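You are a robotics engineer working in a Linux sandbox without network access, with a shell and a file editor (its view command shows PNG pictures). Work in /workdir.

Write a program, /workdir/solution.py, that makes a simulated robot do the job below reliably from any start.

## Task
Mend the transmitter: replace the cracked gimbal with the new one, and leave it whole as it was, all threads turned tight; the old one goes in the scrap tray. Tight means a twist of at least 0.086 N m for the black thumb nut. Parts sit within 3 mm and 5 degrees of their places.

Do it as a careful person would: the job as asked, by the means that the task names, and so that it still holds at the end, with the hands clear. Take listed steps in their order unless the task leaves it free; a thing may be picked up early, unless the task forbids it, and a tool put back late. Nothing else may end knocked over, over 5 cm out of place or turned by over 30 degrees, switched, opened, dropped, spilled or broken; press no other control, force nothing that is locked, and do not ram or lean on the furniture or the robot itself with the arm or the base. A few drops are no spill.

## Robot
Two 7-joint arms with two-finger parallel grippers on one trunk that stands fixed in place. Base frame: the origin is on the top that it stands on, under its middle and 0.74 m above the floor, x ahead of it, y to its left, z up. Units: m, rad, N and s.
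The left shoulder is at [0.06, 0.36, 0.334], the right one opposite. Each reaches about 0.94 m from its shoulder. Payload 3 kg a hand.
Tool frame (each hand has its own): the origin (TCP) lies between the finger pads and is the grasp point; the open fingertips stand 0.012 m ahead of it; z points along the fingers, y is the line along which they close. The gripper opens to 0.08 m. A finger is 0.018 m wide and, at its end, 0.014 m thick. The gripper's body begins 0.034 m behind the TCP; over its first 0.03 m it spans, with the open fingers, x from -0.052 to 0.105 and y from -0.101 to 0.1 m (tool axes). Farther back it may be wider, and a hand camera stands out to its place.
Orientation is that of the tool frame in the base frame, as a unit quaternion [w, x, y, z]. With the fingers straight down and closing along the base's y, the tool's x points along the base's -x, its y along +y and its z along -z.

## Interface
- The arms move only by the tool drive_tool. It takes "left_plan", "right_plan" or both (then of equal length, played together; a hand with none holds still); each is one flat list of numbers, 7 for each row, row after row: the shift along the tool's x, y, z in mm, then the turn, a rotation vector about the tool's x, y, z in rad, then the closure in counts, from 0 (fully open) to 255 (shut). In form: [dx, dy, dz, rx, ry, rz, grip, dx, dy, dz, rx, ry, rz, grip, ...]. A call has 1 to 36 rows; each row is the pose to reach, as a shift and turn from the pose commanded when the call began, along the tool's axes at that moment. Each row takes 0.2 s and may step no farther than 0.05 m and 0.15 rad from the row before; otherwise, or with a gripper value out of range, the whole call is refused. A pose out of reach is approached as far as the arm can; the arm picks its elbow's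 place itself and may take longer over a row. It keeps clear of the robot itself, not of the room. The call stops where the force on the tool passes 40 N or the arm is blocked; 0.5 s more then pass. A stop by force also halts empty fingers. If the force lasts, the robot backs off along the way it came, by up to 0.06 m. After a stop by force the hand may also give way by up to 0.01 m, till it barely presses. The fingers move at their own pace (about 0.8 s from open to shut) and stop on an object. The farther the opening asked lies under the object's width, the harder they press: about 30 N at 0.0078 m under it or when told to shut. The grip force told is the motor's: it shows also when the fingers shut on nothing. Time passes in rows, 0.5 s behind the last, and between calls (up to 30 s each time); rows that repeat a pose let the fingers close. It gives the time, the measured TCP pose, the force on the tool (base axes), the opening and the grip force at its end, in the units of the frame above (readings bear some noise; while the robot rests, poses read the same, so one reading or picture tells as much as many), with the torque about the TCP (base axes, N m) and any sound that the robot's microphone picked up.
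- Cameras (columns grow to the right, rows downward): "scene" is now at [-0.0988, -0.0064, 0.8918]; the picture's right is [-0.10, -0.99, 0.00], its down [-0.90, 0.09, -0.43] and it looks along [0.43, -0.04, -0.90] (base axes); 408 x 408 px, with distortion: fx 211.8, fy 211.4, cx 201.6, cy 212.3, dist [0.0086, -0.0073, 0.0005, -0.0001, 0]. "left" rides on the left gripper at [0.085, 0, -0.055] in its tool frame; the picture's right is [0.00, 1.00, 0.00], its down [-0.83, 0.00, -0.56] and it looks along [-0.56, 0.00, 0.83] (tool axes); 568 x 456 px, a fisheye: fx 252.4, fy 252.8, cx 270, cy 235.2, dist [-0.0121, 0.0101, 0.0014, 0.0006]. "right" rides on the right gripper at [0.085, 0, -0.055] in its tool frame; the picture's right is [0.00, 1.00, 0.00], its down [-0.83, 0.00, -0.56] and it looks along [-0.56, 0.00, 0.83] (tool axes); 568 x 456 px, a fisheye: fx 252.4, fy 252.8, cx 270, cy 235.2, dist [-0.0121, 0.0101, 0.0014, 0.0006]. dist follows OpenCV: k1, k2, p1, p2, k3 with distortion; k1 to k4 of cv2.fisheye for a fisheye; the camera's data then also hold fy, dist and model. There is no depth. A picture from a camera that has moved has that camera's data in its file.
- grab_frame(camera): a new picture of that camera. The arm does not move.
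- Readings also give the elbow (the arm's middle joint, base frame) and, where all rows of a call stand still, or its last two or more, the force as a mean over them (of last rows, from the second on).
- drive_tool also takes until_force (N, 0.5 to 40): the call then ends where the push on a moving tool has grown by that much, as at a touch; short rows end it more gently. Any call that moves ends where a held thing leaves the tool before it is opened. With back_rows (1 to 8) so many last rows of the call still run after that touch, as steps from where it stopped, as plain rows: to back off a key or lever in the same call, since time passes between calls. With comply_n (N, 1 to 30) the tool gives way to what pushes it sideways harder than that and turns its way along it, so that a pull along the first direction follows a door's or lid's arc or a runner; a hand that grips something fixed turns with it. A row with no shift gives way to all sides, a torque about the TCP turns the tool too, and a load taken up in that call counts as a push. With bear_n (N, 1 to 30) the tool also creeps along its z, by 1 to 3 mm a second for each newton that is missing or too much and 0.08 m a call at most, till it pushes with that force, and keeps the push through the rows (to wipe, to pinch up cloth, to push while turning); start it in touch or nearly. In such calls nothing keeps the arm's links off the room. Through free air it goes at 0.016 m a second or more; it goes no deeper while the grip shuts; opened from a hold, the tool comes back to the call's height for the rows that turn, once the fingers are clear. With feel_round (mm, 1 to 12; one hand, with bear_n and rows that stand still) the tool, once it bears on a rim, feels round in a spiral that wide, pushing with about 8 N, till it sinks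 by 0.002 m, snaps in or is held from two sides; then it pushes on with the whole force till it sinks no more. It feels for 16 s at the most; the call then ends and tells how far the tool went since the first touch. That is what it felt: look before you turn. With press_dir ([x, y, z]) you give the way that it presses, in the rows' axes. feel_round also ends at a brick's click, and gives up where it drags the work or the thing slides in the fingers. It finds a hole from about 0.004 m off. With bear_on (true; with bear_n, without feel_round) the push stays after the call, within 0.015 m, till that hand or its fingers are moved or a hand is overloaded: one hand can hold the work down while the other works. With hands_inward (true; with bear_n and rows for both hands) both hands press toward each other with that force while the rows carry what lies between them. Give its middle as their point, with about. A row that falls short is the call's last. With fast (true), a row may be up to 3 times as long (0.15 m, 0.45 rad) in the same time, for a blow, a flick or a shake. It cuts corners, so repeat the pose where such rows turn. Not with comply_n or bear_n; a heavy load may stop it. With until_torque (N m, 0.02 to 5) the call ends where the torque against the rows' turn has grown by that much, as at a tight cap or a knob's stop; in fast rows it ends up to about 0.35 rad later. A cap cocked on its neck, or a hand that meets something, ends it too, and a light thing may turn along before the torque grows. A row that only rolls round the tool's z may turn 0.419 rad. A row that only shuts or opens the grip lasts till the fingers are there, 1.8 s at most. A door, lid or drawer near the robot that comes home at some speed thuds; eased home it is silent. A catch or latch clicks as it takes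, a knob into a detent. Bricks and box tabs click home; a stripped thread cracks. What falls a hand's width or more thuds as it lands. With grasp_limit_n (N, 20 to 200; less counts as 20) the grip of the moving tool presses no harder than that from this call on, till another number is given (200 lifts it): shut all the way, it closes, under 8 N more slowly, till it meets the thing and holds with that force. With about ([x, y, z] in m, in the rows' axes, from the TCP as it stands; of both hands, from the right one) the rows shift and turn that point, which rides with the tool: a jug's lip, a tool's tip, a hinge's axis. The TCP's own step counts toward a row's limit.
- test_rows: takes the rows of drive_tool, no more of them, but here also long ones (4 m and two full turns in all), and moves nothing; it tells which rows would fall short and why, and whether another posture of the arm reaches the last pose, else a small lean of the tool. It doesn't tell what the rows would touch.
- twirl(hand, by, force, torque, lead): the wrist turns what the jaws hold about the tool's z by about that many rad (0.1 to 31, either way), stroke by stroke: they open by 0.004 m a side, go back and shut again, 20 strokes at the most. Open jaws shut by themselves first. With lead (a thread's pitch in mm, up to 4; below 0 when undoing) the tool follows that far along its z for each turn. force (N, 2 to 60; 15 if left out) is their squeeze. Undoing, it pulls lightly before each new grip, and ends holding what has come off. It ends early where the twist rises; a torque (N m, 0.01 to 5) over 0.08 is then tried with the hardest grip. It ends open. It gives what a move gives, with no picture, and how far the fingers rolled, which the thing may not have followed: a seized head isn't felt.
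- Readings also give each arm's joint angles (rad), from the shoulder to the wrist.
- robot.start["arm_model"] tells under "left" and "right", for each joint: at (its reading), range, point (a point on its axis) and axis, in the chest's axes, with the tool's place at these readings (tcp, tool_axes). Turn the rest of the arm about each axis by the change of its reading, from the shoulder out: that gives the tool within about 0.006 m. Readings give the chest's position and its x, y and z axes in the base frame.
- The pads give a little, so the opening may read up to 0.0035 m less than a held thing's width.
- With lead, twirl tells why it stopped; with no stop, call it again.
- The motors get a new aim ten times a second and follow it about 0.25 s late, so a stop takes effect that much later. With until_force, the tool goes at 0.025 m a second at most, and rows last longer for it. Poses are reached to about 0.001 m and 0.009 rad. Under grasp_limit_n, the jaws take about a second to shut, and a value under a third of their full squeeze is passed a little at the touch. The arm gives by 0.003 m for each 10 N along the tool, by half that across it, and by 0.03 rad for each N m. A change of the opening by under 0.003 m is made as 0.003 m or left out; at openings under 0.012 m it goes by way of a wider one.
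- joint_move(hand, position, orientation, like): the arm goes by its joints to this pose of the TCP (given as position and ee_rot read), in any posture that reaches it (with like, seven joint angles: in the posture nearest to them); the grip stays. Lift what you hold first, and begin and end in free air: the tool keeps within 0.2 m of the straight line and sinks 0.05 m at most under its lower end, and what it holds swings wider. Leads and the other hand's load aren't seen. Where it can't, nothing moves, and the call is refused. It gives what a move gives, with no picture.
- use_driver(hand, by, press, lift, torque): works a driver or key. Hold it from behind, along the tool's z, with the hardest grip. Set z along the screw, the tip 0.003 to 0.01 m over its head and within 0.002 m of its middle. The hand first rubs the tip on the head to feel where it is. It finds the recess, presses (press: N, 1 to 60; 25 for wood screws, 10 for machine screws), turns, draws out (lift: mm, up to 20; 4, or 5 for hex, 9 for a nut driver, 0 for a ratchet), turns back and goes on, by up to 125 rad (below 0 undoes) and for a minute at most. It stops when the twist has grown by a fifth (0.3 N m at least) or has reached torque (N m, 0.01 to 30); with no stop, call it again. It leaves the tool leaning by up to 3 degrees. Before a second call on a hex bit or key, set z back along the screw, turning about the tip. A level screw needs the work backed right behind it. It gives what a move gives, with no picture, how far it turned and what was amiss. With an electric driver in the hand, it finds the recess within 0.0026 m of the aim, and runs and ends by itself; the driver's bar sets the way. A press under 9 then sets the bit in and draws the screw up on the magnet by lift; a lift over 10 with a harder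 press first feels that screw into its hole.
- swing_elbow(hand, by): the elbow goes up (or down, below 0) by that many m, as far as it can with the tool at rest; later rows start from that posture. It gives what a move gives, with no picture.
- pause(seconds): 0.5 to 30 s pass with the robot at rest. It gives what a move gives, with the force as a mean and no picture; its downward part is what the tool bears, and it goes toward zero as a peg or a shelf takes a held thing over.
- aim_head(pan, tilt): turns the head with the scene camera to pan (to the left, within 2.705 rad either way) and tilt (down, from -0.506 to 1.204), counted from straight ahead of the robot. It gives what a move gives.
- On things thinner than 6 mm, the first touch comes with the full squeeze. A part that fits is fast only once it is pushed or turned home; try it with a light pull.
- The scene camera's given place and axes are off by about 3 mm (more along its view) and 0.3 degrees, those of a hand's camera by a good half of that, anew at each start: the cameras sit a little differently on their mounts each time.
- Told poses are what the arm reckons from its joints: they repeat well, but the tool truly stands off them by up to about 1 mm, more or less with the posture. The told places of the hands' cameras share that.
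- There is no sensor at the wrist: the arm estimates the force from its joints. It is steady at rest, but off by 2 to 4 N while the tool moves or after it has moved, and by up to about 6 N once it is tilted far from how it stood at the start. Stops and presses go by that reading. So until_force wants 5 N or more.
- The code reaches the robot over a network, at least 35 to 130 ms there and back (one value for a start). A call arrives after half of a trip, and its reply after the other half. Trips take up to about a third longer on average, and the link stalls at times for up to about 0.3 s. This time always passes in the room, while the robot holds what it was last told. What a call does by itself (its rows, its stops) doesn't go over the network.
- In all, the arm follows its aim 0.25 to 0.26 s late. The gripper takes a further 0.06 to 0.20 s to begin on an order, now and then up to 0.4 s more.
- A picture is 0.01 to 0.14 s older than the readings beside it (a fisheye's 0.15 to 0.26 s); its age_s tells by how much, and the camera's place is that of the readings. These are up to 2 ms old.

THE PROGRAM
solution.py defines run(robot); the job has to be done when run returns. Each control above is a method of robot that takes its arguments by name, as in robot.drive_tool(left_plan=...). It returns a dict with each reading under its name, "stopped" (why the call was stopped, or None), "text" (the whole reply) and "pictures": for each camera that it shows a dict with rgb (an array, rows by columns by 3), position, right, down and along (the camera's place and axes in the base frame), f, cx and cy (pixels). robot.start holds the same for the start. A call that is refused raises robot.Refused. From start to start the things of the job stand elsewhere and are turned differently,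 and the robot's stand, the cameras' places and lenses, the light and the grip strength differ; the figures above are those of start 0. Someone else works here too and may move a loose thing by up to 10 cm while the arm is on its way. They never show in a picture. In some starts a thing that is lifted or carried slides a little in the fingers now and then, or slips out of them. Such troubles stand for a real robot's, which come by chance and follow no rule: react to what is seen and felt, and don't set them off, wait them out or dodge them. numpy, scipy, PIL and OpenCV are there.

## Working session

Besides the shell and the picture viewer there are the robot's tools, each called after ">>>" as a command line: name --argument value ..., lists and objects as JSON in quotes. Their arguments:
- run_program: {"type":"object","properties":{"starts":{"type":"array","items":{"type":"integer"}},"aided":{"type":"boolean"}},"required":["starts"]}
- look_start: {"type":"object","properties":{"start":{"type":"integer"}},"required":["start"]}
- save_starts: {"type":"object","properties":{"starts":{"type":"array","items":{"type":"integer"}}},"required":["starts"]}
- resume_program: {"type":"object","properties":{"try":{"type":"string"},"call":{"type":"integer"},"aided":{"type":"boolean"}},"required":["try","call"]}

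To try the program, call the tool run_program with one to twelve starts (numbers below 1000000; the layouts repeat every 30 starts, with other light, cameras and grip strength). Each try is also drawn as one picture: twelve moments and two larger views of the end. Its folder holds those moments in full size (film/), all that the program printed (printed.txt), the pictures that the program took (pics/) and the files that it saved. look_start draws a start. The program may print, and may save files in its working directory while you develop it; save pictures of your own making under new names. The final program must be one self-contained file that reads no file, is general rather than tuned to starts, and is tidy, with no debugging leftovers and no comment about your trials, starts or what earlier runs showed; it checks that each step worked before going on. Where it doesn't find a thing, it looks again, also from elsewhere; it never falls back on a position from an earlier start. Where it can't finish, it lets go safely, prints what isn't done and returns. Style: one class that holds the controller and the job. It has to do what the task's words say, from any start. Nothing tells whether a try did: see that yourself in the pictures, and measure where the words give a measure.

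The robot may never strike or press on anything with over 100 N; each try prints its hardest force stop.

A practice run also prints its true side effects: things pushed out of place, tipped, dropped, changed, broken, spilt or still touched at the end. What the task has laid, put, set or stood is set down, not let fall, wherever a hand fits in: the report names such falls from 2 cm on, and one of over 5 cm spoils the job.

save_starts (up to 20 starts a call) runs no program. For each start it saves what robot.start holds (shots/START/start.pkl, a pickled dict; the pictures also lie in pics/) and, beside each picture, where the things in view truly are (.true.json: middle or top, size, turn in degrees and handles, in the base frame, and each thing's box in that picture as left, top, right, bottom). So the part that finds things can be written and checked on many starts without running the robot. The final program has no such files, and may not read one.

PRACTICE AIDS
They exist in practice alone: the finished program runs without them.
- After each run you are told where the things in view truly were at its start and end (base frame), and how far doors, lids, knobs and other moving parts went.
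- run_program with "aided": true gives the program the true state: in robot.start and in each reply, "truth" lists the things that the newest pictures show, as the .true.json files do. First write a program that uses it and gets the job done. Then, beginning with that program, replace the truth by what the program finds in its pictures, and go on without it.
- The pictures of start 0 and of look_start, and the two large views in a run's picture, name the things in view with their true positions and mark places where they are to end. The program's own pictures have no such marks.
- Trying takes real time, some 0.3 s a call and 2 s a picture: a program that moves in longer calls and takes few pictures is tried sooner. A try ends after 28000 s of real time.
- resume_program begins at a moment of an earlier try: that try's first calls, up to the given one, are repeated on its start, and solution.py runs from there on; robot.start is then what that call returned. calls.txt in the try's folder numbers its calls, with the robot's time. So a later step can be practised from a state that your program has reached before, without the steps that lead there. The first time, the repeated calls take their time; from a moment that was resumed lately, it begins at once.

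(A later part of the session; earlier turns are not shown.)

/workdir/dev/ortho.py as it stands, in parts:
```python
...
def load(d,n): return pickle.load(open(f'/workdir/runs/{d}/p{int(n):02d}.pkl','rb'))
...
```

View /workdir/dev/ends020.png

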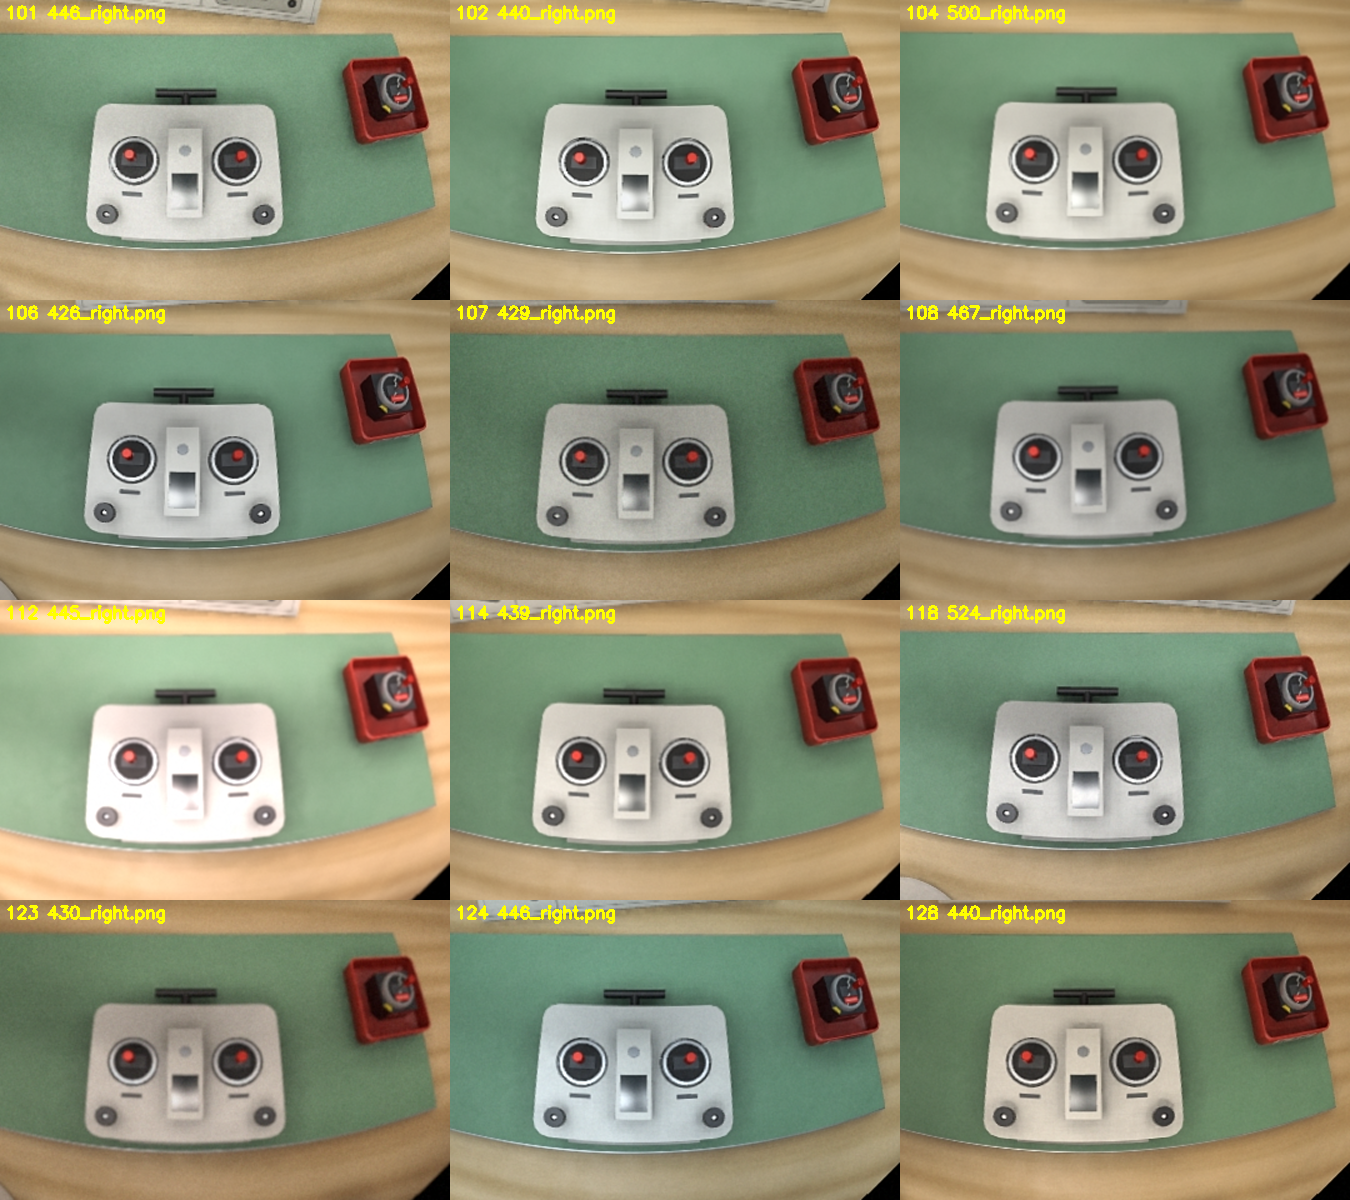

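```bash
cd /workdir && cat runs/020_start104/pics/$(ls runs/020_start104/pics | grep json | tail -1) | tr -d ' \n' | cut -c1-600; echo
cat > dev/t29.py <<'EOF'
import cv2,glob,numpy as np,json,sys
for d in sorted(glob.glob('/workdir/runs/020_*')):
    fs=[f for f in sorted(glob.glob(d+'/pics/*.json')) if not f.split('/')[-1].startswith('000')]
    s=''
    for f in fs:
        c=json.load(open(f)); z=c['position'][2]
        s+=(' |' if z>0.3 else '')+('l' if 'left' in f else 'r')
    print(d[-3:],s)
EOF
python dev/t29.py
```

```text
{"position":[0.2284,0.0788,0.3352],"right":[-0.0024,1.0,0.0021],"down":[0.8278,0.0007,0.561],"along":[0.561,0.0031,-0.8278],"f":252.4,"cx":270.0,"cy":235.2,"fy":252.8,"dist":[-0.0121,0.0101,0.0014,0.0006],"model":"fisheye","age_s":0.237}

101  |r |rr |rrrrrr |rrrrrr |rrrrrr |rrrrrr |rrrrrr |r |lllllllll |lllllllll |l |rrrrrrrr |rrrrrr |rrrrrr |r
102  |r |rr |rrrrr |rrrrrr |rrrrrr |rrrrrr |rrrrrr |r |lllllllll |lllllllll |l |rrrrrrrr |rrrrrr |rrrrrr |r
104  |r |rr |rrrrr |rrrrrr |rrrrrr |rrrrrr |rrrrrr |r |lll |lllllll |lllllllll |lllllllll |l |rrrrrrrr |rrrrrr |rrrrrr |r
106  |r |rr |rrrrrr |rrrrrr |rrrrrr |rrrrrr |rrrrrr |rrrrrrrrr |rrrrrrrrr |rrrrrrrr |rrrrrr |rrrrrr |r
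107  |r |rr |rrrrr |rrrrrr |rrrrrr |rrrrrr |rrrrrr |rrrrrrrrr |rrrrrrrrr |rrrrrrrr |rrrrrr |rrrrrr |r
108  |r |rr |rrrrr |rrrrrr |rrrrrr |rrrrrr |rrrrrr |r |lllllllll |lllll |lllllllll |l |rrrrrrrr |rrrrrr |rrrrrr |r
112  |r |rr |rrrrr |rrrrrr |rrrrrr |rrrrrr |rrrrrr |r |lllllllll |lllllllll |l |rrrrrrrr |rrrrrr |rrrrrr |r
114  |r |rr |rrrrr |rrrrrr |rrrrrr |rrrrrr |rrrrrr |r |lllllllll |lllllllll |l |rrrrrrrr |rrrrrr |rrrrrr |r
118  |r |rr |rrrrr |rrrrrr |rrrrrr |rrrrrr |rrrrrr |rrrrrrrrr |rrrrrrrrr |rrrrrrrr |rrrrrr |rrrrrrr |r
123  |r |rr |rrrrrr |rrrrrr |rrrrrr |rrrrrr |rrrrrr |rrrrrrrrr |rrrrrrrrr |rrrrrrrr |rrrrrr |rrrrrr |r
124  |r |rr |rrrrrr |rrrrrr |rrrrrr |rrrrrr |rrrrrr |r |lllllllll |lllllllll |l |rrrrrrrr |rrrrrr |rrrrrr |r
128  |r |rr |rrrrr |rrrrrr |rrrrrr |rrrrrr |rrrrrr |r |lllllllll |lllllllll |l |rrrrrrrr |rrrrrr |rrrrrr |r
```

```bash
cd /workdir && cat > dev/t30.py <<'EOF'
import cv2,glob,numpy as np,json
for s,a,b in ((104,0,12),(108,9,18)):
    fs=[f for f in sorted(glob.glob(f'/workdir/runs/020_start{s}/pics/*left.png')) if not f.split('/')[-1].startswith('000')][a:b]
    T=[]
    for f in fs:
        im=cv2.resize(cv2.imread(f)[::-1,::-1],(426,342),interpolation=cv2.INTER_AREA)
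        cv2.putText(im,f.split('/')[-1][:3]+' '+str([round(1000*v) for v in json.load(open(f[:-3]+'json'))['position']]),(5,18),0,0.55,(0,0,255),2); T.append(im)
    cv2.imwrite(f'/workdir/dev/retry{s}.png',np.vstack([np.hstack(T[i:i+3]) for i in range(0,len(T),3)]))
EOF
python dev/t30.py; cmp solution.py runs/020_start104/solution.py && echo same; grep -nE "open\(|pickle|truth|hook|print\(|^class |^import|^from" solution.py
```

```text
same
8:from itertools import product
9:from types import SimpleNamespace as Record
11:import cv2
12:import numpy as np
13:from numpy.linalg import inv, norm
14:from scipy.ndimage import maximum_filter1d
15:from scipy.spatial.transform import Rotation
296:class TransmitterRepair:
918:            print("The transmitter is mended and the cracked gimbal is in the scrap tray.")
920:            print(f"Stopped, because {trouble}. Not done: {'; '.join(step[0] for step in steps)}.")
```

View /workdir/dev/retry104.png

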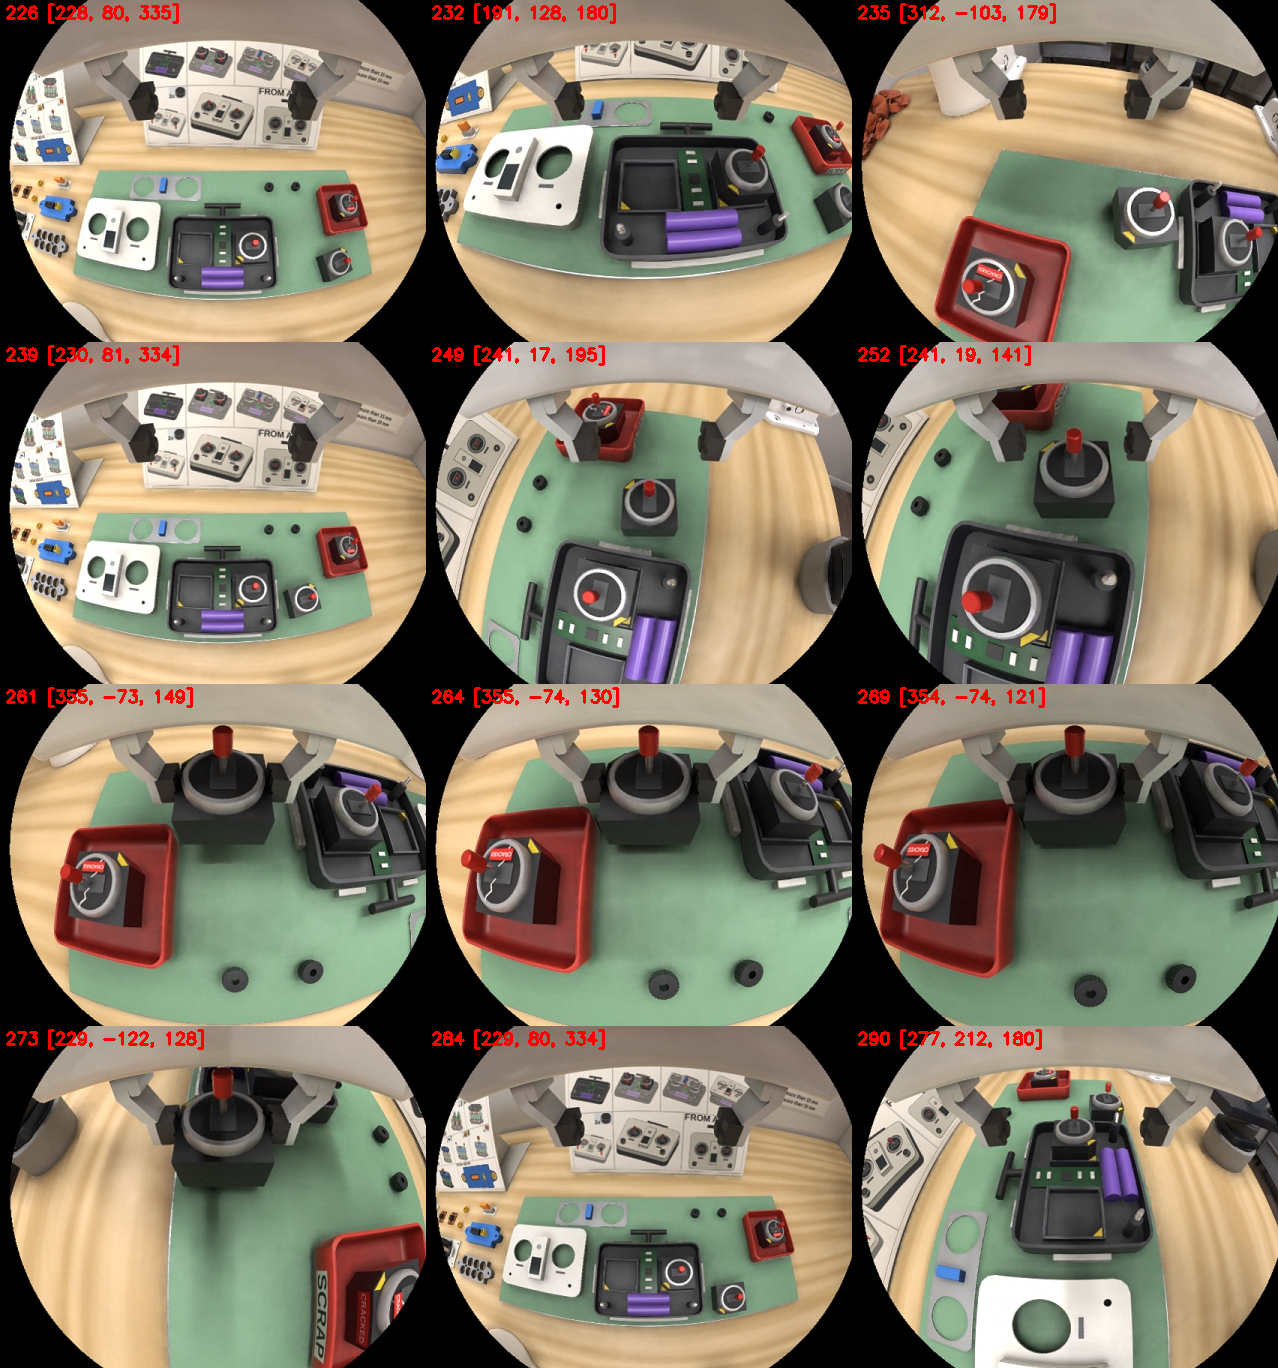

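View /workdir/dev/retry108.png

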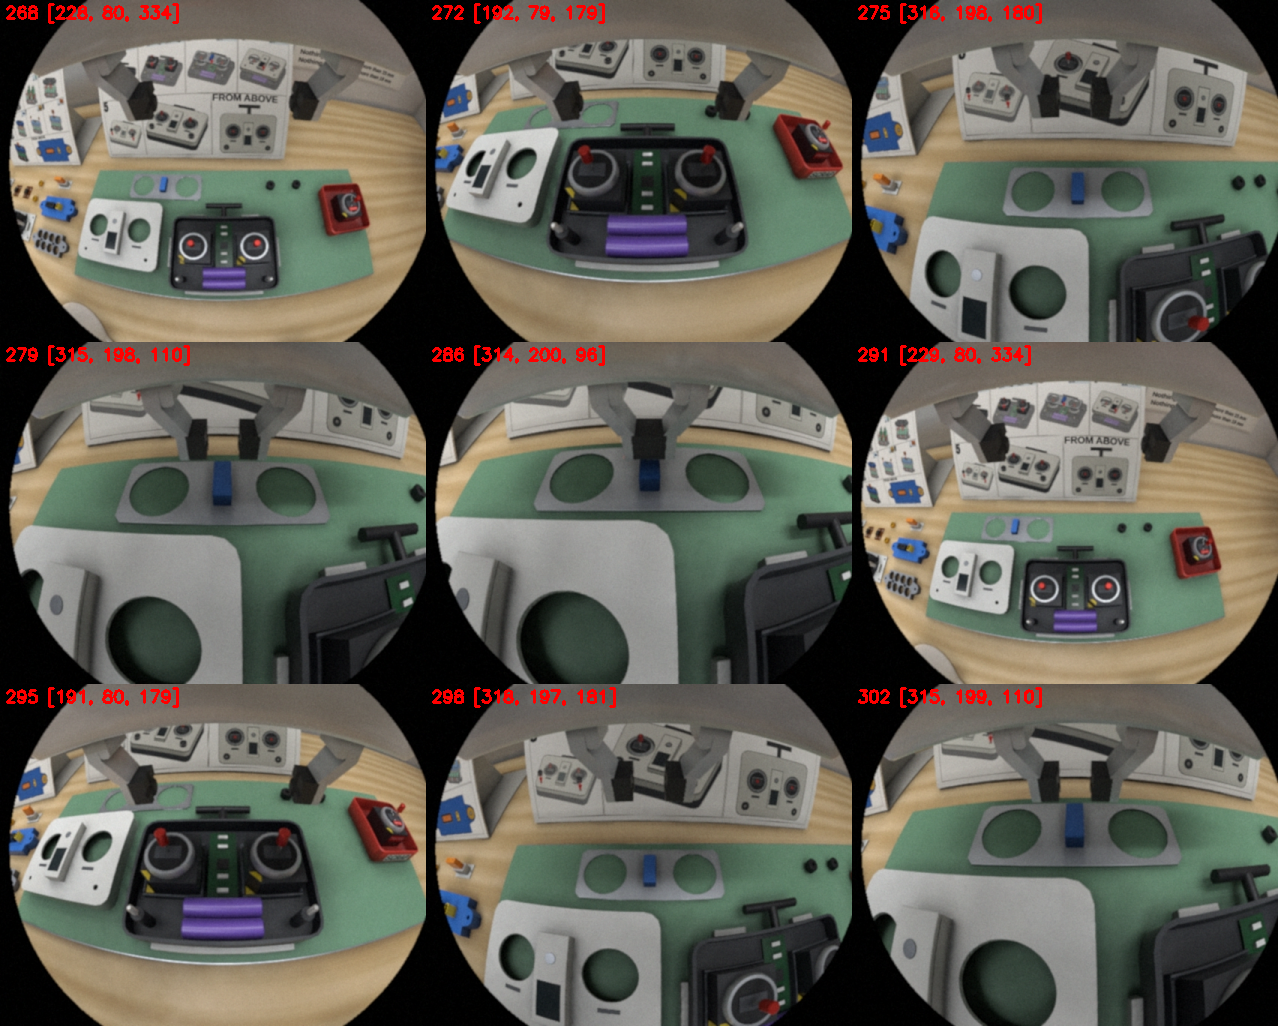

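>>> run_program --starts '[150,151,154,155,156,157,159,160,163,169,177,179]'

```text
start 150: the program ran to its end; ended at 766 s after 424 calls; force stops 0; side effects: none; picture: runs/021_start150/film.png
truly, at the start (base frame, m): new gimbal middle [0.178, -0.128, 0.042], turned -90.0 degrees; right gimbal middle [0.228, -0.016, 0.048], turned -90.0 degrees; gimbal clamp middle [0.228, 0.03, 0.053], turned -90.0 degrees; white face shell middle [0.22, 0.03, 0.05], turned -90.0 degrees; black thumb nut middle [0.176, 0.096, 0.058], turned -90.0 degrees; black thumb nut middle [0.176, -0.036, 0.058], turned -90.0 degrees; cracked gimbal middle [0.228, 0.076, 0.048], turned -90.0 degrees; scrap tray top [0.286, -0.21, 0.014], turned 90.0 degrees; transmitter leaflet middle [0.516, -0.066, 0.133], turned -92.0 degrees; scrap tray middle [0.286, -0.21, 0.024], turned -90.0 degrees
truly, at the end (base frame, m): new gimbal middle [0.228, 0.076, 0.048], turned -91.0 degrees; right gimbal middle [0.227, -0.016, 0.048], turned -91.0 degrees; gimbal clamp middle [0.227, 0.029, 0.053], turned -90.0 degrees; white face shell middle [0.219, 0.031, 0.05], turned -91.0 degrees; black thumb nut middle [0.176, 0.097, 0.058], turned 83.0 degrees; black thumb nut middle [0.175, -0.035, 0.058], turned 83.0 degrees; cracked gimbal middle [0.285, -0.209, 0.046], turned -90.0 degrees; scrap tray top [0.286, -0.21, 0.014], turned 90.0 degrees; battery pack leaflet middle [0.504, 0.62, 0.133], turned -90.0 degrees; orange fuse middle [0.347, 0.445, 0.02], turned -90.0 degrees; gold thumb nut middle [0.342, 0.558, 0.006], turned -90.0 degrees; gold thumb nut middle [0.292, 0.558, 0.006], turned -90.0 degrees; copper bus plate middle [0.31, 0.627, 0.006], turned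 -90.0 degrees; blue pack lid middle [0.277, 0.435, 0.017], turned -90.0 degrees; copper bus plate middle [0.31, 0.703, 0.006], turned -90.0 degrees; cell holder middle [0.21, 0.62, 0.055], turned -90.0 degrees
The transmitter is mended and the cracked gimbal is in the scrap tray.

start 151: the program ran to its end; ended at 735 s after 427 calls; force stops 0; side effects: none; picture: runs/021_start151/film.png
truly, at the start (base frame, m): new gimbal middle [0.155, -0.186, 0.042], turned -133.0 degrees; right gimbal middle [0.228, -0.016, 0.048], turned -90.0 degrees; gimbal clamp middle [0.228, 0.03, 0.053], turned -90.0 degrees; white face shell middle [0.22, 0.03, 0.05], turned -90.0 degrees; black thumb nut middle [0.176, 0.096, 0.058], turned -90.0 degrees; black thumb nut middle [0.176, -0.036, 0.058], turned -90.0 degrees; cracked gimbal middle [0.228, 0.076, 0.048], turned -90.0 degrees; scrap tray top [0.286, -0.21, 0.014], turned 90.0 degrees; transmitter leaflet middle [0.517, 0.033, 0.133], turned -87.0 degrees; scrap tray middle [0.286, -0.21, 0.024], turned -90.0 degrees; orange fuse middle [0.347, 0.445, 0.02], turned -90.0 degrees
truly, at the end (base frame, m): new gimbal middle [0.226, 0.076, 0.048], turned -90.0 degrees; right gimbal middle [0.227, -0.016, 0.048], turned -90.0 degrees; gimbal clamp middle [0.226, 0.03, 0.053], turned -90.0 degrees; white face shell middle [0.218, 0.031, 0.05], turned -90.0 degrees; black thumb nut middle [0.175, 0.096, 0.058], turned 85.0 degrees; black thumb nut middle [0.175, -0.036, 0.058], turned 86.0 degrees; cracked gimbal middle [0.287, -0.209, 0.046], turned -89.0 degrees; scrap tray top [0.286, -0.21, 0.014], turned 90.0 degrees; battery pack leaflet middle [0.503, 0.62, 0.133], turned -90.0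 degrees; orange fuse middle [0.347, 0.445, 0.02], turned -90.0 degrees; gold thumb nut middle [0.342, 0.558, 0.006], turned -90.0 degrees; gold thumb nut middle [0.292, 0.558, 0.006], turned -90.0 degrees; copper bus plate middle [0.31, 0.627, 0.006], turned -90.0 degrees; blue pack lid middle [0.277, 0.435, 0.017], turned -90.0 degrees; copper bus plate middle [0.31, 0.703, 0.006], turned -90.0 degrees; cell holder middle [0.21, 0.62, 0.055], turned -90.0 degrees
The transmitter is mended and the cracked gimbal is in the scrap tray.

start 154: the program ran to its end; ended at 751 s after 399 calls; force stops 0; side effects: none; picture: runs/021_start154/film.png
truly, at the start (base frame, m): new gimbal middle [0.197, -0.135, 0.042], turned 142.0 degrees; right gimbal middle [0.278, -0.016, 0.048], turned -90.0 degrees; white face shell middle [0.27, 0.03, 0.05], turned -90.0 degrees; cracked gimbal middle [0.278, 0.076, 0.048], turned -90.0 degrees; scrap tray top [0.336, -0.21, 0.014], turned 90.0 degrees; transmitter leaflet middle [0.579, 0.041, 0.133], turned -84.0 degrees; scrap tray middle [0.336, -0.21, 0.024], turned -90.0 degrees; orange fuse middle [0.397, 0.445, 0.02], turned -90.0 degrees
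truly, at the end (base frame, m): new gimbal middle [0.277, 0.076, 0.048], turned -90.0 degrees; right gimbal middle [0.277, -0.016, 0.048], turned -90.0 degrees; gimbal clamp middle [0.277, 0.03, 0.053], turned -90.0 degrees; white face shell middle [0.269, 0.031, 0.05], turned -90.0 degrees; black thumb nut middle [0.225, 0.096, 0.058], turned 82.0 degrees; black thumb nut middle [0.225, -0.036, 0.058], turned 82.0 degrees; cracked gimbal middle [0.336, -0.211, 0.046], turned -89.0 degrees; scrap tray top [0.336, -0.21, 0.014], turned 90.0 degrees; battery pack leaflet middle [0.554, 0.62, 0.133], turned -90.0 degrees; orange fuse middle [0.397, 0.445, 0.02], turned -90.0 degrees; gold thumb nut middle [0.392, 0.558, 0.006], turned -90.0 degrees; gold thumb nut middle [0.342, 0.558, 0.006], turned -90.0 degrees; copper bus plate middle [0.36, 0.627, 0.006], turned -90.0 degrees; blue pack lid middle [0.327, 0.435, 0.017], turned -90.0 degrees; cell holder middle [0.26, 0.62, 0.055], turned -90.0 degrees; copper bus plate middle [0.36, 0.703, 0.006], turned -90.0 degrees
The transmitter is mended and the cracked gimbal is in the scrap tray.

start 155: the program ran to its end; ended at 845 s after 518 calls; force stops 0; side effects: none; picture: runs/021_start155/film.png
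truly, at the start (base frame, m): new gimbal middle [0.175, -0.222, 0.038], turned 20.0 degrees; right gimbal middle [0.278, -0.066, 0.048], turned -90.0 degrees; white face shell middle [0.27, -0.02, 0.05], turned -90.0 degrees; black thumb nut middle [0.226, 0.046, 0.058], turned -90.0 degrees; black thumb nut middle [0.226, -0.086, 0.058], turned -90.0 degrees; cracked gimbal middle [0.278, 0.026, 0.048], turned -90.0 degrees; scrap tray top [0.336, -0.26, 0.014], turned 90.0 degrees; transmitter leaflet middle [0.576, -0.052, 0.133], turned -95.0 degrees; scrap tray middle [0.336, -0.26, 0.024], turned -90.0 degrees; green repair board middle [0.315, -0.02, 0.01], turned -90.0 degrees; transmitter lower shell middle [0.284, -0.02, 0.036], turned -90.0 degrees; orange fuse middle [0.397, 0.395, 0.02], turned -90.0 degrees; blue pack lid middle [0.327, 0.385, 0.017], turned -90.0 degrees
truly, at the end (base frame, m): new gimbal middle [0.278, 0.026, 0.048], turned -90.0 degrees; right gimbal middle [0.277, -0.066, 0.048], turned -90.0 degrees; gimbal clamp middle [0.277, -0.02, 0.053], turned -90.0 degrees; white face shell middle [0.269, -0.02, 0.05], turned -90.0 degrees; black thumb nut middle [0.225, 0.046, 0.058], turned 81.0 degrees; black thumb nut middle [0.225, -0.086, 0.058], turned 82.0 degrees; cracked gimbal middle [0.336, -0.26, 0.046], turned -90.0 degrees; scrap tray top [0.336, -0.26, 0.014], turned 90.0 degrees; battery pack leaflet middle [0.554, 0.57, 0.133], turned -90.0 degrees; gold thumb nut middle [0.392, 0.508, 0.006], turned -90.0 degrees; copper bus plate middle [0.36, 0.577, 0.006], turned -90.0 degrees; gold thumb nut middle [0.342, 0.508, 0.006], turned -90.0 degrees; orange fuse middle [0.397, 0.395, 0.02], turned -90.0 degrees;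 lithium cell middle [0.379, 0.737, 0.039], turned 90.0 degrees; cell holder middle [0.26, 0.57, 0.055], turned -90.0 degrees; copper bus plate middle [0.36, 0.653, 0.006], turned -90.0 degrees
The transmitter is mended and the cracked gimbal is in the scrap tray.

start 156: the program ran to its end; ended at 773 s after 457 calls; force stops 0; side effects: none; picture: runs/021_start156/film.png
truly, at the start (base frame, m): new gimbal middle [0.182, 0.179, 0.042], turned 128.0 degrees; right gimbal middle [0.228, -0.016, 0.048], turned -90.0 degrees; gimbal clamp middle [0.228, 0.03, 0.053], turned -90.0 degrees; white face shell middle [0.22, 0.03, 0.05], turned -90.0 degrees; black thumb nut middle [0.176, 0.096, 0.058], turned -90.0 degrees; black thumb nut middle [0.176, -0.036, 0.058], turned -90.0 degrees; cracked gimbal middle [0.228, 0.076, 0.048], turned -90.0 degrees; scrap tray top [0.286, -0.21, 0.014], turned 90.0 degrees; transmitter leaflet middle [0.533, 0.085, 0.133], turned -94.0 degrees; orange fuse middle [0.347, 0.445, 0.02], turned -90.0 degrees; blue pack lid middle [0.277, 0.435, 0.017], turned -90.0 degrees; battery pack leaflet middle [0.504, 0.62, 0.133], turned -90.0 degrees
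truly, at the end (base frame, m): new gimbal middle [0.227, 0.075, 0.048], turned -90.0 degrees; right gimbal middle [0.227, -0.017, 0.048], turned -90.0 degrees; gimbal clamp middle [0.226, 0.029, 0.053], turned -90.0 degrees; white face shell middle [0.219, 0.03, 0.05], turned -90.0 degrees; black thumb nut middle [0.175, 0.096, 0.058], turned 81.0 degrees; black thumb nut middle [0.175, -0.036, 0.058], turned 83.0 degrees; cracked gimbal middle [0.287, -0.21, 0.046], turned -91.0 degrees; scrap tray top [0.286, -0.21, 0.014], turned 90.0 degrees; battery pack leaflet middle [0.504, 0.62, 0.133], turned -90.0 degrees; orange fuse middle [0.347, 0.445, 0.02], turned -90.0 degrees; gold thumb nut middle [0.342, 0.558, 0.006], turned -90.0 degrees; gold thumb nut middle [0.292, 0.558, 0.006], turned -90.0 degrees; copper bus plate middle [0.31, 0.627, 0.006], turned -90.0 degrees; blue pack lid middle [0.277, 0.435, 0.017], turned -90.0 degrees; copper bus plate middle [0.31, 0.703, 0.006], turned -90.0 degrees; cell holder middle [0.21, 0.62, 0.055], turned -90.0 degrees
The transmitter is mended and the cracked gimbal is in the scrap tray.

start 157: the program ran to its end; ended at 738 s after 434 calls; force stops 0; side effects: none; picture: runs/021_start157/film.png
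truly, at the start (base frame, m): new gimbal middle [0.179, -0.198, 0.039], turned 170.0 degrees; right gimbal middle [0.278, -0.066, 0.048], turned -90.0 degrees; gimbal clamp middle [0.278, -0.02, 0.053], turned -90.0 degrees; white face shell middle [0.27, -0.02, 0.05], turned -90.0 degrees; black thumb nut middle [0.226, 0.046, 0.058], turned -90.0 degrees; black thumb nut middle [0.226, -0.086, 0.058], turned -90.0 degrees; cracked gimbal middle [0.278, 0.026, 0.048], turned -90.0 degrees; scrap tray top [0.336, -0.26, 0.014], turned 90.0 degrees; scrap tray middle [0.336, -0.26, 0.024], turned -90.0 degrees; transmitter leaflet middle [0.591, 0.017, 0.133], turned -85.0 degrees; green repair board middle [0.315, -0.02, 0.01], turned -90.0 degrees; transmitter lower shell middle [0.284, -0.02, 0.036], turned -90.0 degrees
truly, at the end (base frame, m): new gimbal middle [0.277, 0.026, 0.048], turned -90.0 degrees; right gimbal middle [0.277, -0.065, 0.048], turned -90.0 degrees; gimbal clamp middle [0.277, -0.019, 0.053], turned -90.0 degrees; white face shell middle [0.269, -0.019, 0.05], turned -90.0 degrees; black thumb nut middle [0.225, 0.047, 0.058], turned 82.0 degrees; black thumb nut middle [0.225, -0.085, 0.058], turned 86.0 degrees; cracked gimbal middle [0.335, -0.26, 0.046], turned -90.0 degrees; scrap tray top [0.336, -0.26, 0.014], turned 90.0 degrees; battery pack leaflet middle [0.554, 0.57, 0.133], turned -90.0 degrees; gold thumb nut middle [0.392, 0.508, 0.006], turned -90.0 degrees; copper bus plate middle [0.36, 0.577, 0.006], turned -90.0 degrees; gold thumb nut middle [0.342, 0.508, 0.006], turned -90.0 degrees; orange fuse middle [0.397, 0.395, 0.02], turned -90.0 degrees; cell holder middle [0.26, 0.57, 0.055], turned -90.0 degrees;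 copper bus plate middle [0.36, 0.653, 0.006], turned -90.0 degrees; blue pack lid middle [0.327, 0.385, 0.017], turned -90.0 degrees
The transmitter is mended and the cracked gimbal is in the scrap tray.

start 159: the program ran to its end; ended at 720 s after 396 calls; force stops 0; side effects: none; picture: runs/021_start159/film.png
truly, at the start (base frame, m): new gimbal middle [0.176, -0.184, 0.039], turned 127.0 degrees; right gimbal middle [0.278, -0.016, 0.048], turned -90.0 degrees; gimbal clamp middle [0.278, 0.03, 0.053], turned -90.0 degrees; white face shell middle [0.27, 0.03, 0.05], turned -90.0 degrees; black thumb nut middle [0.226, 0.096, 0.058], turned -90.0 degrees; black thumb nut middle [0.226, -0.036, 0.058], turned -90.0 degrees; cracked gimbal middle [0.278, 0.076, 0.048], turned -90.0 degrees; scrap tray top [0.336, -0.21, 0.014], turned 90.0 degrees; transmitter leaflet middle [0.566, 0.085, 0.133], turned -93.0 degrees; scrap tray middle [0.336, -0.21, 0.024], turned -90.0 degrees; green repair board middle [0.315, 0.03, 0.01], turned -90.0 degrees; transmitter lower shell middle [0.284, 0.03, 0.036], turned -90.0 degrees; orange fuse middle [0.397, 0.445, 0.02], turned -90.0 degrees
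truly, at the end (base frame, m): new gimbal middle [0.278, 0.077, 0.048], turned -90.0 degrees; right gimbal middle [0.277, -0.015, 0.048], turned -90.0 degrees; gimbal clamp middle [0.277, 0.031, 0.053], turned -90.0 degrees; white face shell middle [0.269, 0.032, 0.05], turned -90.0 degrees; black thumb nut middle [0.225, 0.097, 0.058], turned 82.0 degrees; black thumb nut middle [0.225, -0.035, 0.058], turned 86.0 degrees; cracked gimbal middle [0.336, -0.211, 0.046], turned -90.0 degrees; scrap tray top [0.336, -0.21, 0.014], turned 90.0 degrees; battery pack leaflet middle [0.554, 0.62, 0.133], turned -90.0 degrees; orange fuse middle [0.397, 0.445, 0.02], turned -90.0 degrees; gold thumb nut middle [0.392, 0.558, 0.006], turned -90.0 degrees; gold thumb nut middle [0.342, 0.558, 0.006], turned -90.0 degrees; copper bus plate middle [0.36, 0.627, 0.006], turned -90.0 degrees; blue pack lid middle [0.327, 0.435, 0.017], turned -90.0 degrees; cell holder middle [0.26, 0.62, 0.055], turned -90.0 degrees; copper bus plate middle [0.36, 0.703, 0.006], turned -90.0 degrees
The transmitter is mended and the cracked gimbal is in the scrap tray.

start 160: the program ran to its end; ended at 741 s after 429 calls; force stops 0; side effects: none; picture: runs/021_start160/film.png
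truly, at the start (base frame, m): new gimbal middle [0.172, -0.07, 0.037], turned -83.0 degrees; right gimbal middle [0.278, 0.084, 0.048], turned -90.0 degrees; gimbal clamp middle [0.278, 0.13, 0.053], turned -90.0 degrees; white face shell middle [0.27, 0.13, 0.05], turned -90.0 degrees; black thumb nut middle [0.226, 0.196, 0.058], turned -90.0 degrees; black thumb nut middle [0.226, 0.064, 0.058], turned -90.0 degrees; cracked gimbal middle [0.278, 0.176, 0.048], turned -90.0 degrees; scrap tray top [0.336, -0.11, 0.014], turned 90.0 degrees; transmitter leaflet middle [0.599, 0.122, 0.133], turned -94.0 degrees; orange fuse middle [0.397, 0.545, 0.02], turned -90.0 degrees; scrap tray middle [0.336, -0.11, 0.024], turned -90.0 degrees; blue pack lid middle [0.327, 0.535, 0.017], turned -90.0 degrees; green repair board middle [0.315, 0.13, 0.01], turned -90.0 degrees; transmitter lower shell middle [0.284, 0.13, 0.036], turned -90.0 degrees; grey cell spacer middle [0.24, 0.535, 0.01], turned -90.0 degrees; battery pack leaflet middle [0.554, 0.72, 0.133], turned -90.0 degrees
truly, at the end (base frame, m): new gimbal middle [0.277, 0.177, 0.048], turned -90.0 degrees; right gimbal middle [0.277, 0.085, 0.048], turned -90.0 degrees; gimbal clamp middle [0.276, 0.131, 0.053], turned -90.0 degrees; white face shell middle [0.269, 0.131, 0.05], turned -90.0 degrees; black thumb nut middle [0.225, 0.196, 0.058], turned 83.0 degrees; black thumb nut middle [0.225, 0.064, 0.058], turned 83.0 degrees; cracked gimbal middle [0.341, -0.111, 0.046], turned -90.0 degrees; scrap tray top [0.336, -0.11, 0.014], turned 90.0 degrees; orange fuse middle [0.397, 0.545, 0.02], turned -90.0 degrees; battery pack leaflet middle [0.554, 0.72, 0.133], turned -90.0 degrees; blue pack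 lid middle [0.327, 0.535, 0.017], turned -90.0 degrees; gold thumb nut middle [0.392, 0.658, 0.006], turned -90.0 degrees; gold thumb nut middle [0.342, 0.658, 0.006], turned -90.0 degrees; grey cell spacer middle [0.24, 0.535, 0.01], turned -90.0 degrees; copper bus plate middle [0.36, 0.727, 0.006], turned -90.0 degrees; orange t-shirt middle [0.183, -0.622, 0.04], its own corners (two of the hem, then the upper outer ends) [[0.193, -0.505, 0.002], [0.202, -0.633, 0.002], [0.079, -0.521, 0.002], [0.254, -0.549, 0.001]], the middle of its top edge [0.159, -0.756, 0.005], 13% lying open
The transmitter is mended and the cracked gimbal is in the scrap tray.

start 163: the program ran to its end; ended at 770 s after 470 calls; force stops 0; side effects: none; picture: runs/021_start163/film.png
truly, at the start (base frame, m): new gimbal middle [0.155, -0.038, 0.042], turned -102.0 degrees; right gimbal middle [0.228, 0.084, 0.048], turned -90.0 degrees; gimbal clamp middle [0.228, 0.13, 0.053], turned -90.0 degrees; white face shell middle [0.22, 0.13, 0.05], turned -90.0 degrees; black thumb nut middle [0.176, 0.196, 0.058], turned -90.0 degrees; black thumb nut middle [0.176, 0.064, 0.058], turned -90.0 degrees; cracked gimbal middle [0.228, 0.176, 0.048], turned -90.0 degrees; scrap tray top [0.286, -0.11, 0.014], turned 90.0 degrees; orange fuse middle [0.347, 0.545, 0.02], turned -90.0 degrees; transmitter leaflet middle [0.527, 0.067, 0.133], turned -83.0 degrees; blue pack lid middle [0.277, 0.535, 0.017], turned -90.0 degrees; grey cell spacer middle [0.19, 0.535, 0.01], turned -90.0 degrees; gold thumb nut middle [0.342, 0.658, 0.006], turned -90.0 degrees; battery pack leaflet middle [0.504, 0.72, 0.133], turned -90.0 degrees; gold thumb nut middle [0.292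, 0.658, 0.006], turned -90.0 degrees; scrap tray middle [0.286, -0.11, 0.024], turned -90.0 degrees
truly, at the end (base frame, m): new gimbal middle [0.227, 0.176, 0.048], turned -90.0 degrees; right gimbal middle [0.227, 0.084, 0.048], turned -90.0 degrees; gimbal clamp middle [0.227, 0.131, 0.053], turned -90.0 degrees; white face shell middle [0.218, 0.13, 0.05], turned -90.0 degrees; black thumb nut middle [0.175, 0.196, 0.058], turned 61.0 degrees; black thumb nut middle [0.175, 0.064, 0.058], turned 84.0 degrees; cracked gimbal middle [0.286, -0.111, 0.046], turned -90.0 degrees; scrap tray top [0.286, -0.11, 0.014], turned 90.0 degrees; battery pack leaflet middle [0.504, 0.72, 0.133], turned -90.0 degrees; orange fuse middle [0.347, 0.545, 0.02], turned -90.0 degrees; blue pack lid middle [0.277, 0.535, 0.017], turned -90.0 degrees; gold thumb nut middle [0.342, 0.658, 0.006], turned -90.0 degrees; gold thumb nut middle [0.292, 0.658, 0.006], turned -90.0 degrees; copper bus plate middle [0.31, 0.727, 0.006], turned -90.0 degrees; grey cell spacer middle [0.19, 0.535, 0.01], turned -90.0 degrees; orange t-shirt middle [0.133, -0.622, 0.04], its own corners (two of the hem, then the upper outer ends) [[0.143, -0.505, 0.002], [0.152, -0.633, 0.002], [0.029, -0.521, 0.002], [0.204, -0.549, 0.001]], the middle of its top edge [0.109, -0.756, 0.005], 13% lying open
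The transmitter is mended and the cracked gimbal is in the scrap tray.

start 169: the program ran to its end; ended at 805 s after 453 calls; force stops 0; side effects: none; picture: runs/021_start169/film.png
truly, at the start (base frame, m): new gimbal middle [0.151, -0.191, 0.042], turned -54.0 degrees; right gimbal middle [0.228, -0.016, 0.048], turned -90.0 degrees; white face shell middle [0.22, 0.03, 0.05], turned -90.0 degrees; black thumb nut middle [0.176, 0.096, 0.058], turned -90.0 degrees; black thumb nut middle [0.176, -0.036, 0.058], turned -90.0 degrees; cracked gimbal middle [0.228, 0.076, 0.048], turned -90.0 degrees; scrap tray top [0.286, -0.21, 0.014], turned 90.0 degrees; transmitter leaflet middle [0.548, 0.034, 0.133], turned -95.0 degrees; green repair board middle [0.265, 0.03, 0.01], turned -90.0 degrees; scrap tray middle [0.286, -0.21, 0.024], turned -90.0 degrees; transmitter lower shell middle [0.234, 0.03, 0.036], turned -90.0 degrees
truly, at the end (base frame, m): new gimbal middle [0.228, 0.075, 0.048], turned -90.0 degrees; right gimbal middle [0.228, -0.017, 0.048], turned -90.0 degrees; gimbal clamp middle [0.228, 0.028, 0.053], turned -90.0 degrees; white face shell middle [0.221, 0.029, 0.05], turned -90.0 degrees; black thumb nut middle [0.176, 0.095, 0.058], turned 81.0 degrees; black thumb nut middle [0.176, -0.037, 0.058], turned 81.0 degrees; cracked gimbal middle [0.286, -0.21, 0.046], turned -90.0 degrees; scrap tray top [0.286, -0.21, 0.014], turned 90.0 degrees; battery pack leaflet middle [0.503, 0.62, 0.133], turned -90.0 degrees; orange fuse middle [0.347, 0.445, 0.02], turned -90.0 degrees; gold thumb nut middle [0.342, 0.558, 0.006], turned -90.0 degrees; gold thumb nut middle [0.292, 0.558, 0.006], turned -90.0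 degrees; copper bus plate middle [0.31, 0.627, 0.006], turned -90.0 degrees; blue pack lid middle [0.277, 0.435, 0.017], turned -90.0 degrees; copper bus plate middle [0.31, 0.703, 0.006], turned -90.0 degrees; cell holder middle [0.21, 0.62, 0.055], turned -90.0 degrees
The transmitter is mended and the cracked gimbal is in the scrap tray.

start 177: the program ran to its end; ended at 720 s after 399 calls; force stops 0; side effects: none; picture: runs/021_start177/film.png
truly, at the start (base frame, m): new gimbal middle [0.215, -0.158, 0.042], turned -68.0 degrees; right gimbal middle [0.278, 0.034, 0.048], turned -90.0 degrees; gimbal clamp middle [0.278, 0.08, 0.053], turned -90.0 degrees; white face shell middle [0.27, 0.08, 0.05], turned -90.0 degrees; black thumb nut middle [0.226, 0.146, 0.058], turned -90.0 degrees; black thumb nut middle [0.226, 0.014, 0.058], turned -90.0 degrees; cracked gimbal middle [0.278, 0.126, 0.048], turned -90.0 degrees; scrap tray top [0.336, -0.16, 0.014], turned 90.0 degrees; transmitter leaflet middle [0.571, 0.062, 0.133], turned -86.0 degrees; scrap tray middle [0.336, -0.16, 0.024], turned -90.0 degrees; green repair board middle [0.315, 0.08, 0.01], turned -90.0 degrees; transmitter lower shell middle [0.284, 0.08, 0.036], turned -90.0 degrees; orange fuse middle [0.397, 0.495, 0.02], turned -90.0 degrees; blue pack lid middle [0.327, 0.485, 0.017], turned -90.0 degrees
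truly, at the end (base frame, m): new gimbal middle [0.276, 0.126, 0.048], turned -90.0 degrees; right gimbal middle [0.276, 0.033, 0.048], turned -90.0 degrees; gimbal clamp middle [0.276, 0.08, 0.053], turned -90.0 degrees; white face shell middle [0.268, 0.08, 0.05], turned -90.0 degrees; black thumb nut middle [0.225, 0.145, 0.058], turned 82.0 degrees; black thumb nut middle [0.225, 0.013, 0.058], turned 82.0 degrees; cracked gimbal middle [0.336, -0.162, 0.046], turned -89.0 degrees; scrap tray top [0.336, -0.16, 0.014], turned 90.0 degrees; battery pack leaflet middle [0.553, 0.67, 0.133], turned -90.0 degrees; orange fuse middle [0.397, 0.495, 0.02], turned -90.0 degrees; gold thumb nut middle [0.392, 0.608, 0.006], turned -90.0 degrees; blue pack lid middle [0.327, 0.485, 0.017], turned -90.0 degrees; gold thumb nut middle [0.342, 0.608, 0.006], turned -90.0 degrees; copper bus plate middle [0.36, 0.677, 0.006], turned -90.0 degrees; cell holder middle [0.26, 0.67, 0.055], turned -90.0 degrees; grey cell spacer middle [0.24, 0.485, 0.01], turned -90.0 degrees
The transmitter is mended and the cracked gimbal is in the scrap tray.

start 179: the program ran to its end; ended at 767 s after 476 calls; force stops 0; side effects: none; picture: runs/021_start179/film.png
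truly, at the start (base frame, m): new gimbal middle [0.207, -0.073, 0.042], turned -6.0 degrees; right gimbal middle [0.278, 0.134, 0.048], turned -90.0 degrees; gimbal clamp middle [0.278, 0.18, 0.053], turned -90.0 degrees; white face shell middle [0.27, 0.18, 0.05], turned -90.0 degrees; black thumb nut middle [0.226, 0.246, 0.058], turned -90.0 degrees; black thumb nut middle [0.226, 0.114, 0.058], turned -90.0 degrees; cracked gimbal middle [0.278, 0.226, 0.048], turned -90.0 degrees; scrap tray top [0.336, -0.06, 0.014], turned 90.0 degrees; transmitter leaflet middle [0.578, 0.11, 0.133], turned -84.0 degrees; orange fuse middle [0.397, 0.595, 0.02], turned -90.0 degrees; blue pack lid middle [0.327, 0.585, 0.017], turned -90.0 degrees; scrap tray middle [0.336, -0.06, 0.024], turned -90.0 degrees; green repair board middle [0.315, 0.18, 0.01], turned -90.0 degrees; grey cell spacer middle [0.24, 0.585, 0.01], turned -90.0 degrees; battery pack leaflet middle [0.553, 0.77, 0.133], turned -90.0 degrees; transmitter lower shell middle [0.284, 0.18, 0.036], turned -90.0 degrees
truly, at the end (base frame, m): new gimbal middle [0.278, 0.228, 0.048], turned -90.0 degrees; right gimbal middle [0.277, 0.135, 0.048], turned -90.0 degrees; gimbal clamp middle [0.278, 0.182, 0.053], turned -90.0 degrees; white face shell middle [0.269, 0.182, 0.05], turned -91.0 degrees; black thumb nut middle [0.226, 0.247, 0.058], turned 78.0 degrees; black thumb nut middle [0.225, 0.115, 0.058], turned 85.0 degrees; cracked gimbal middle [0.336, -0.061, 0.046], turned -90.0 degrees; scrap tray top [0.336, -0.06, 0.014], turned 90.0 degrees; orange fuse middle [0.397, 0.595, 0.02], turned -90.0 degrees; blue pack lid middle [0.327, 0.585, 0.017], turned -90.0 degrees; battery pack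 leaflet middle [0.553, 0.77, 0.133], turned -90.0 degrees; gold thumb nut middle [0.392, 0.708, 0.006], turned -90.0 degrees; gold thumb nut middle [0.342, 0.708, 0.006], turned -90.0 degrees; orange t-shirt middle [0.183, -0.572, 0.04], its own corners (two of the hem, then the upper outer ends) [[0.193, -0.454, 0.002], [0.202, -0.583, 0.002], [0.08, -0.471, 0.002], [0.254, -0.499, 0.001]], the middle of its top edge [0.16, -0.706, 0.005], 13% lying open; grey cell spacer middle [0.24, 0.585, 0.01], turned -90.0 degrees; copper bus plate middle [0.36, 0.777, 0.006], turned -90.0 degrees
The transmitter is mended and the cracked gimbal is in the scrap tray.
```

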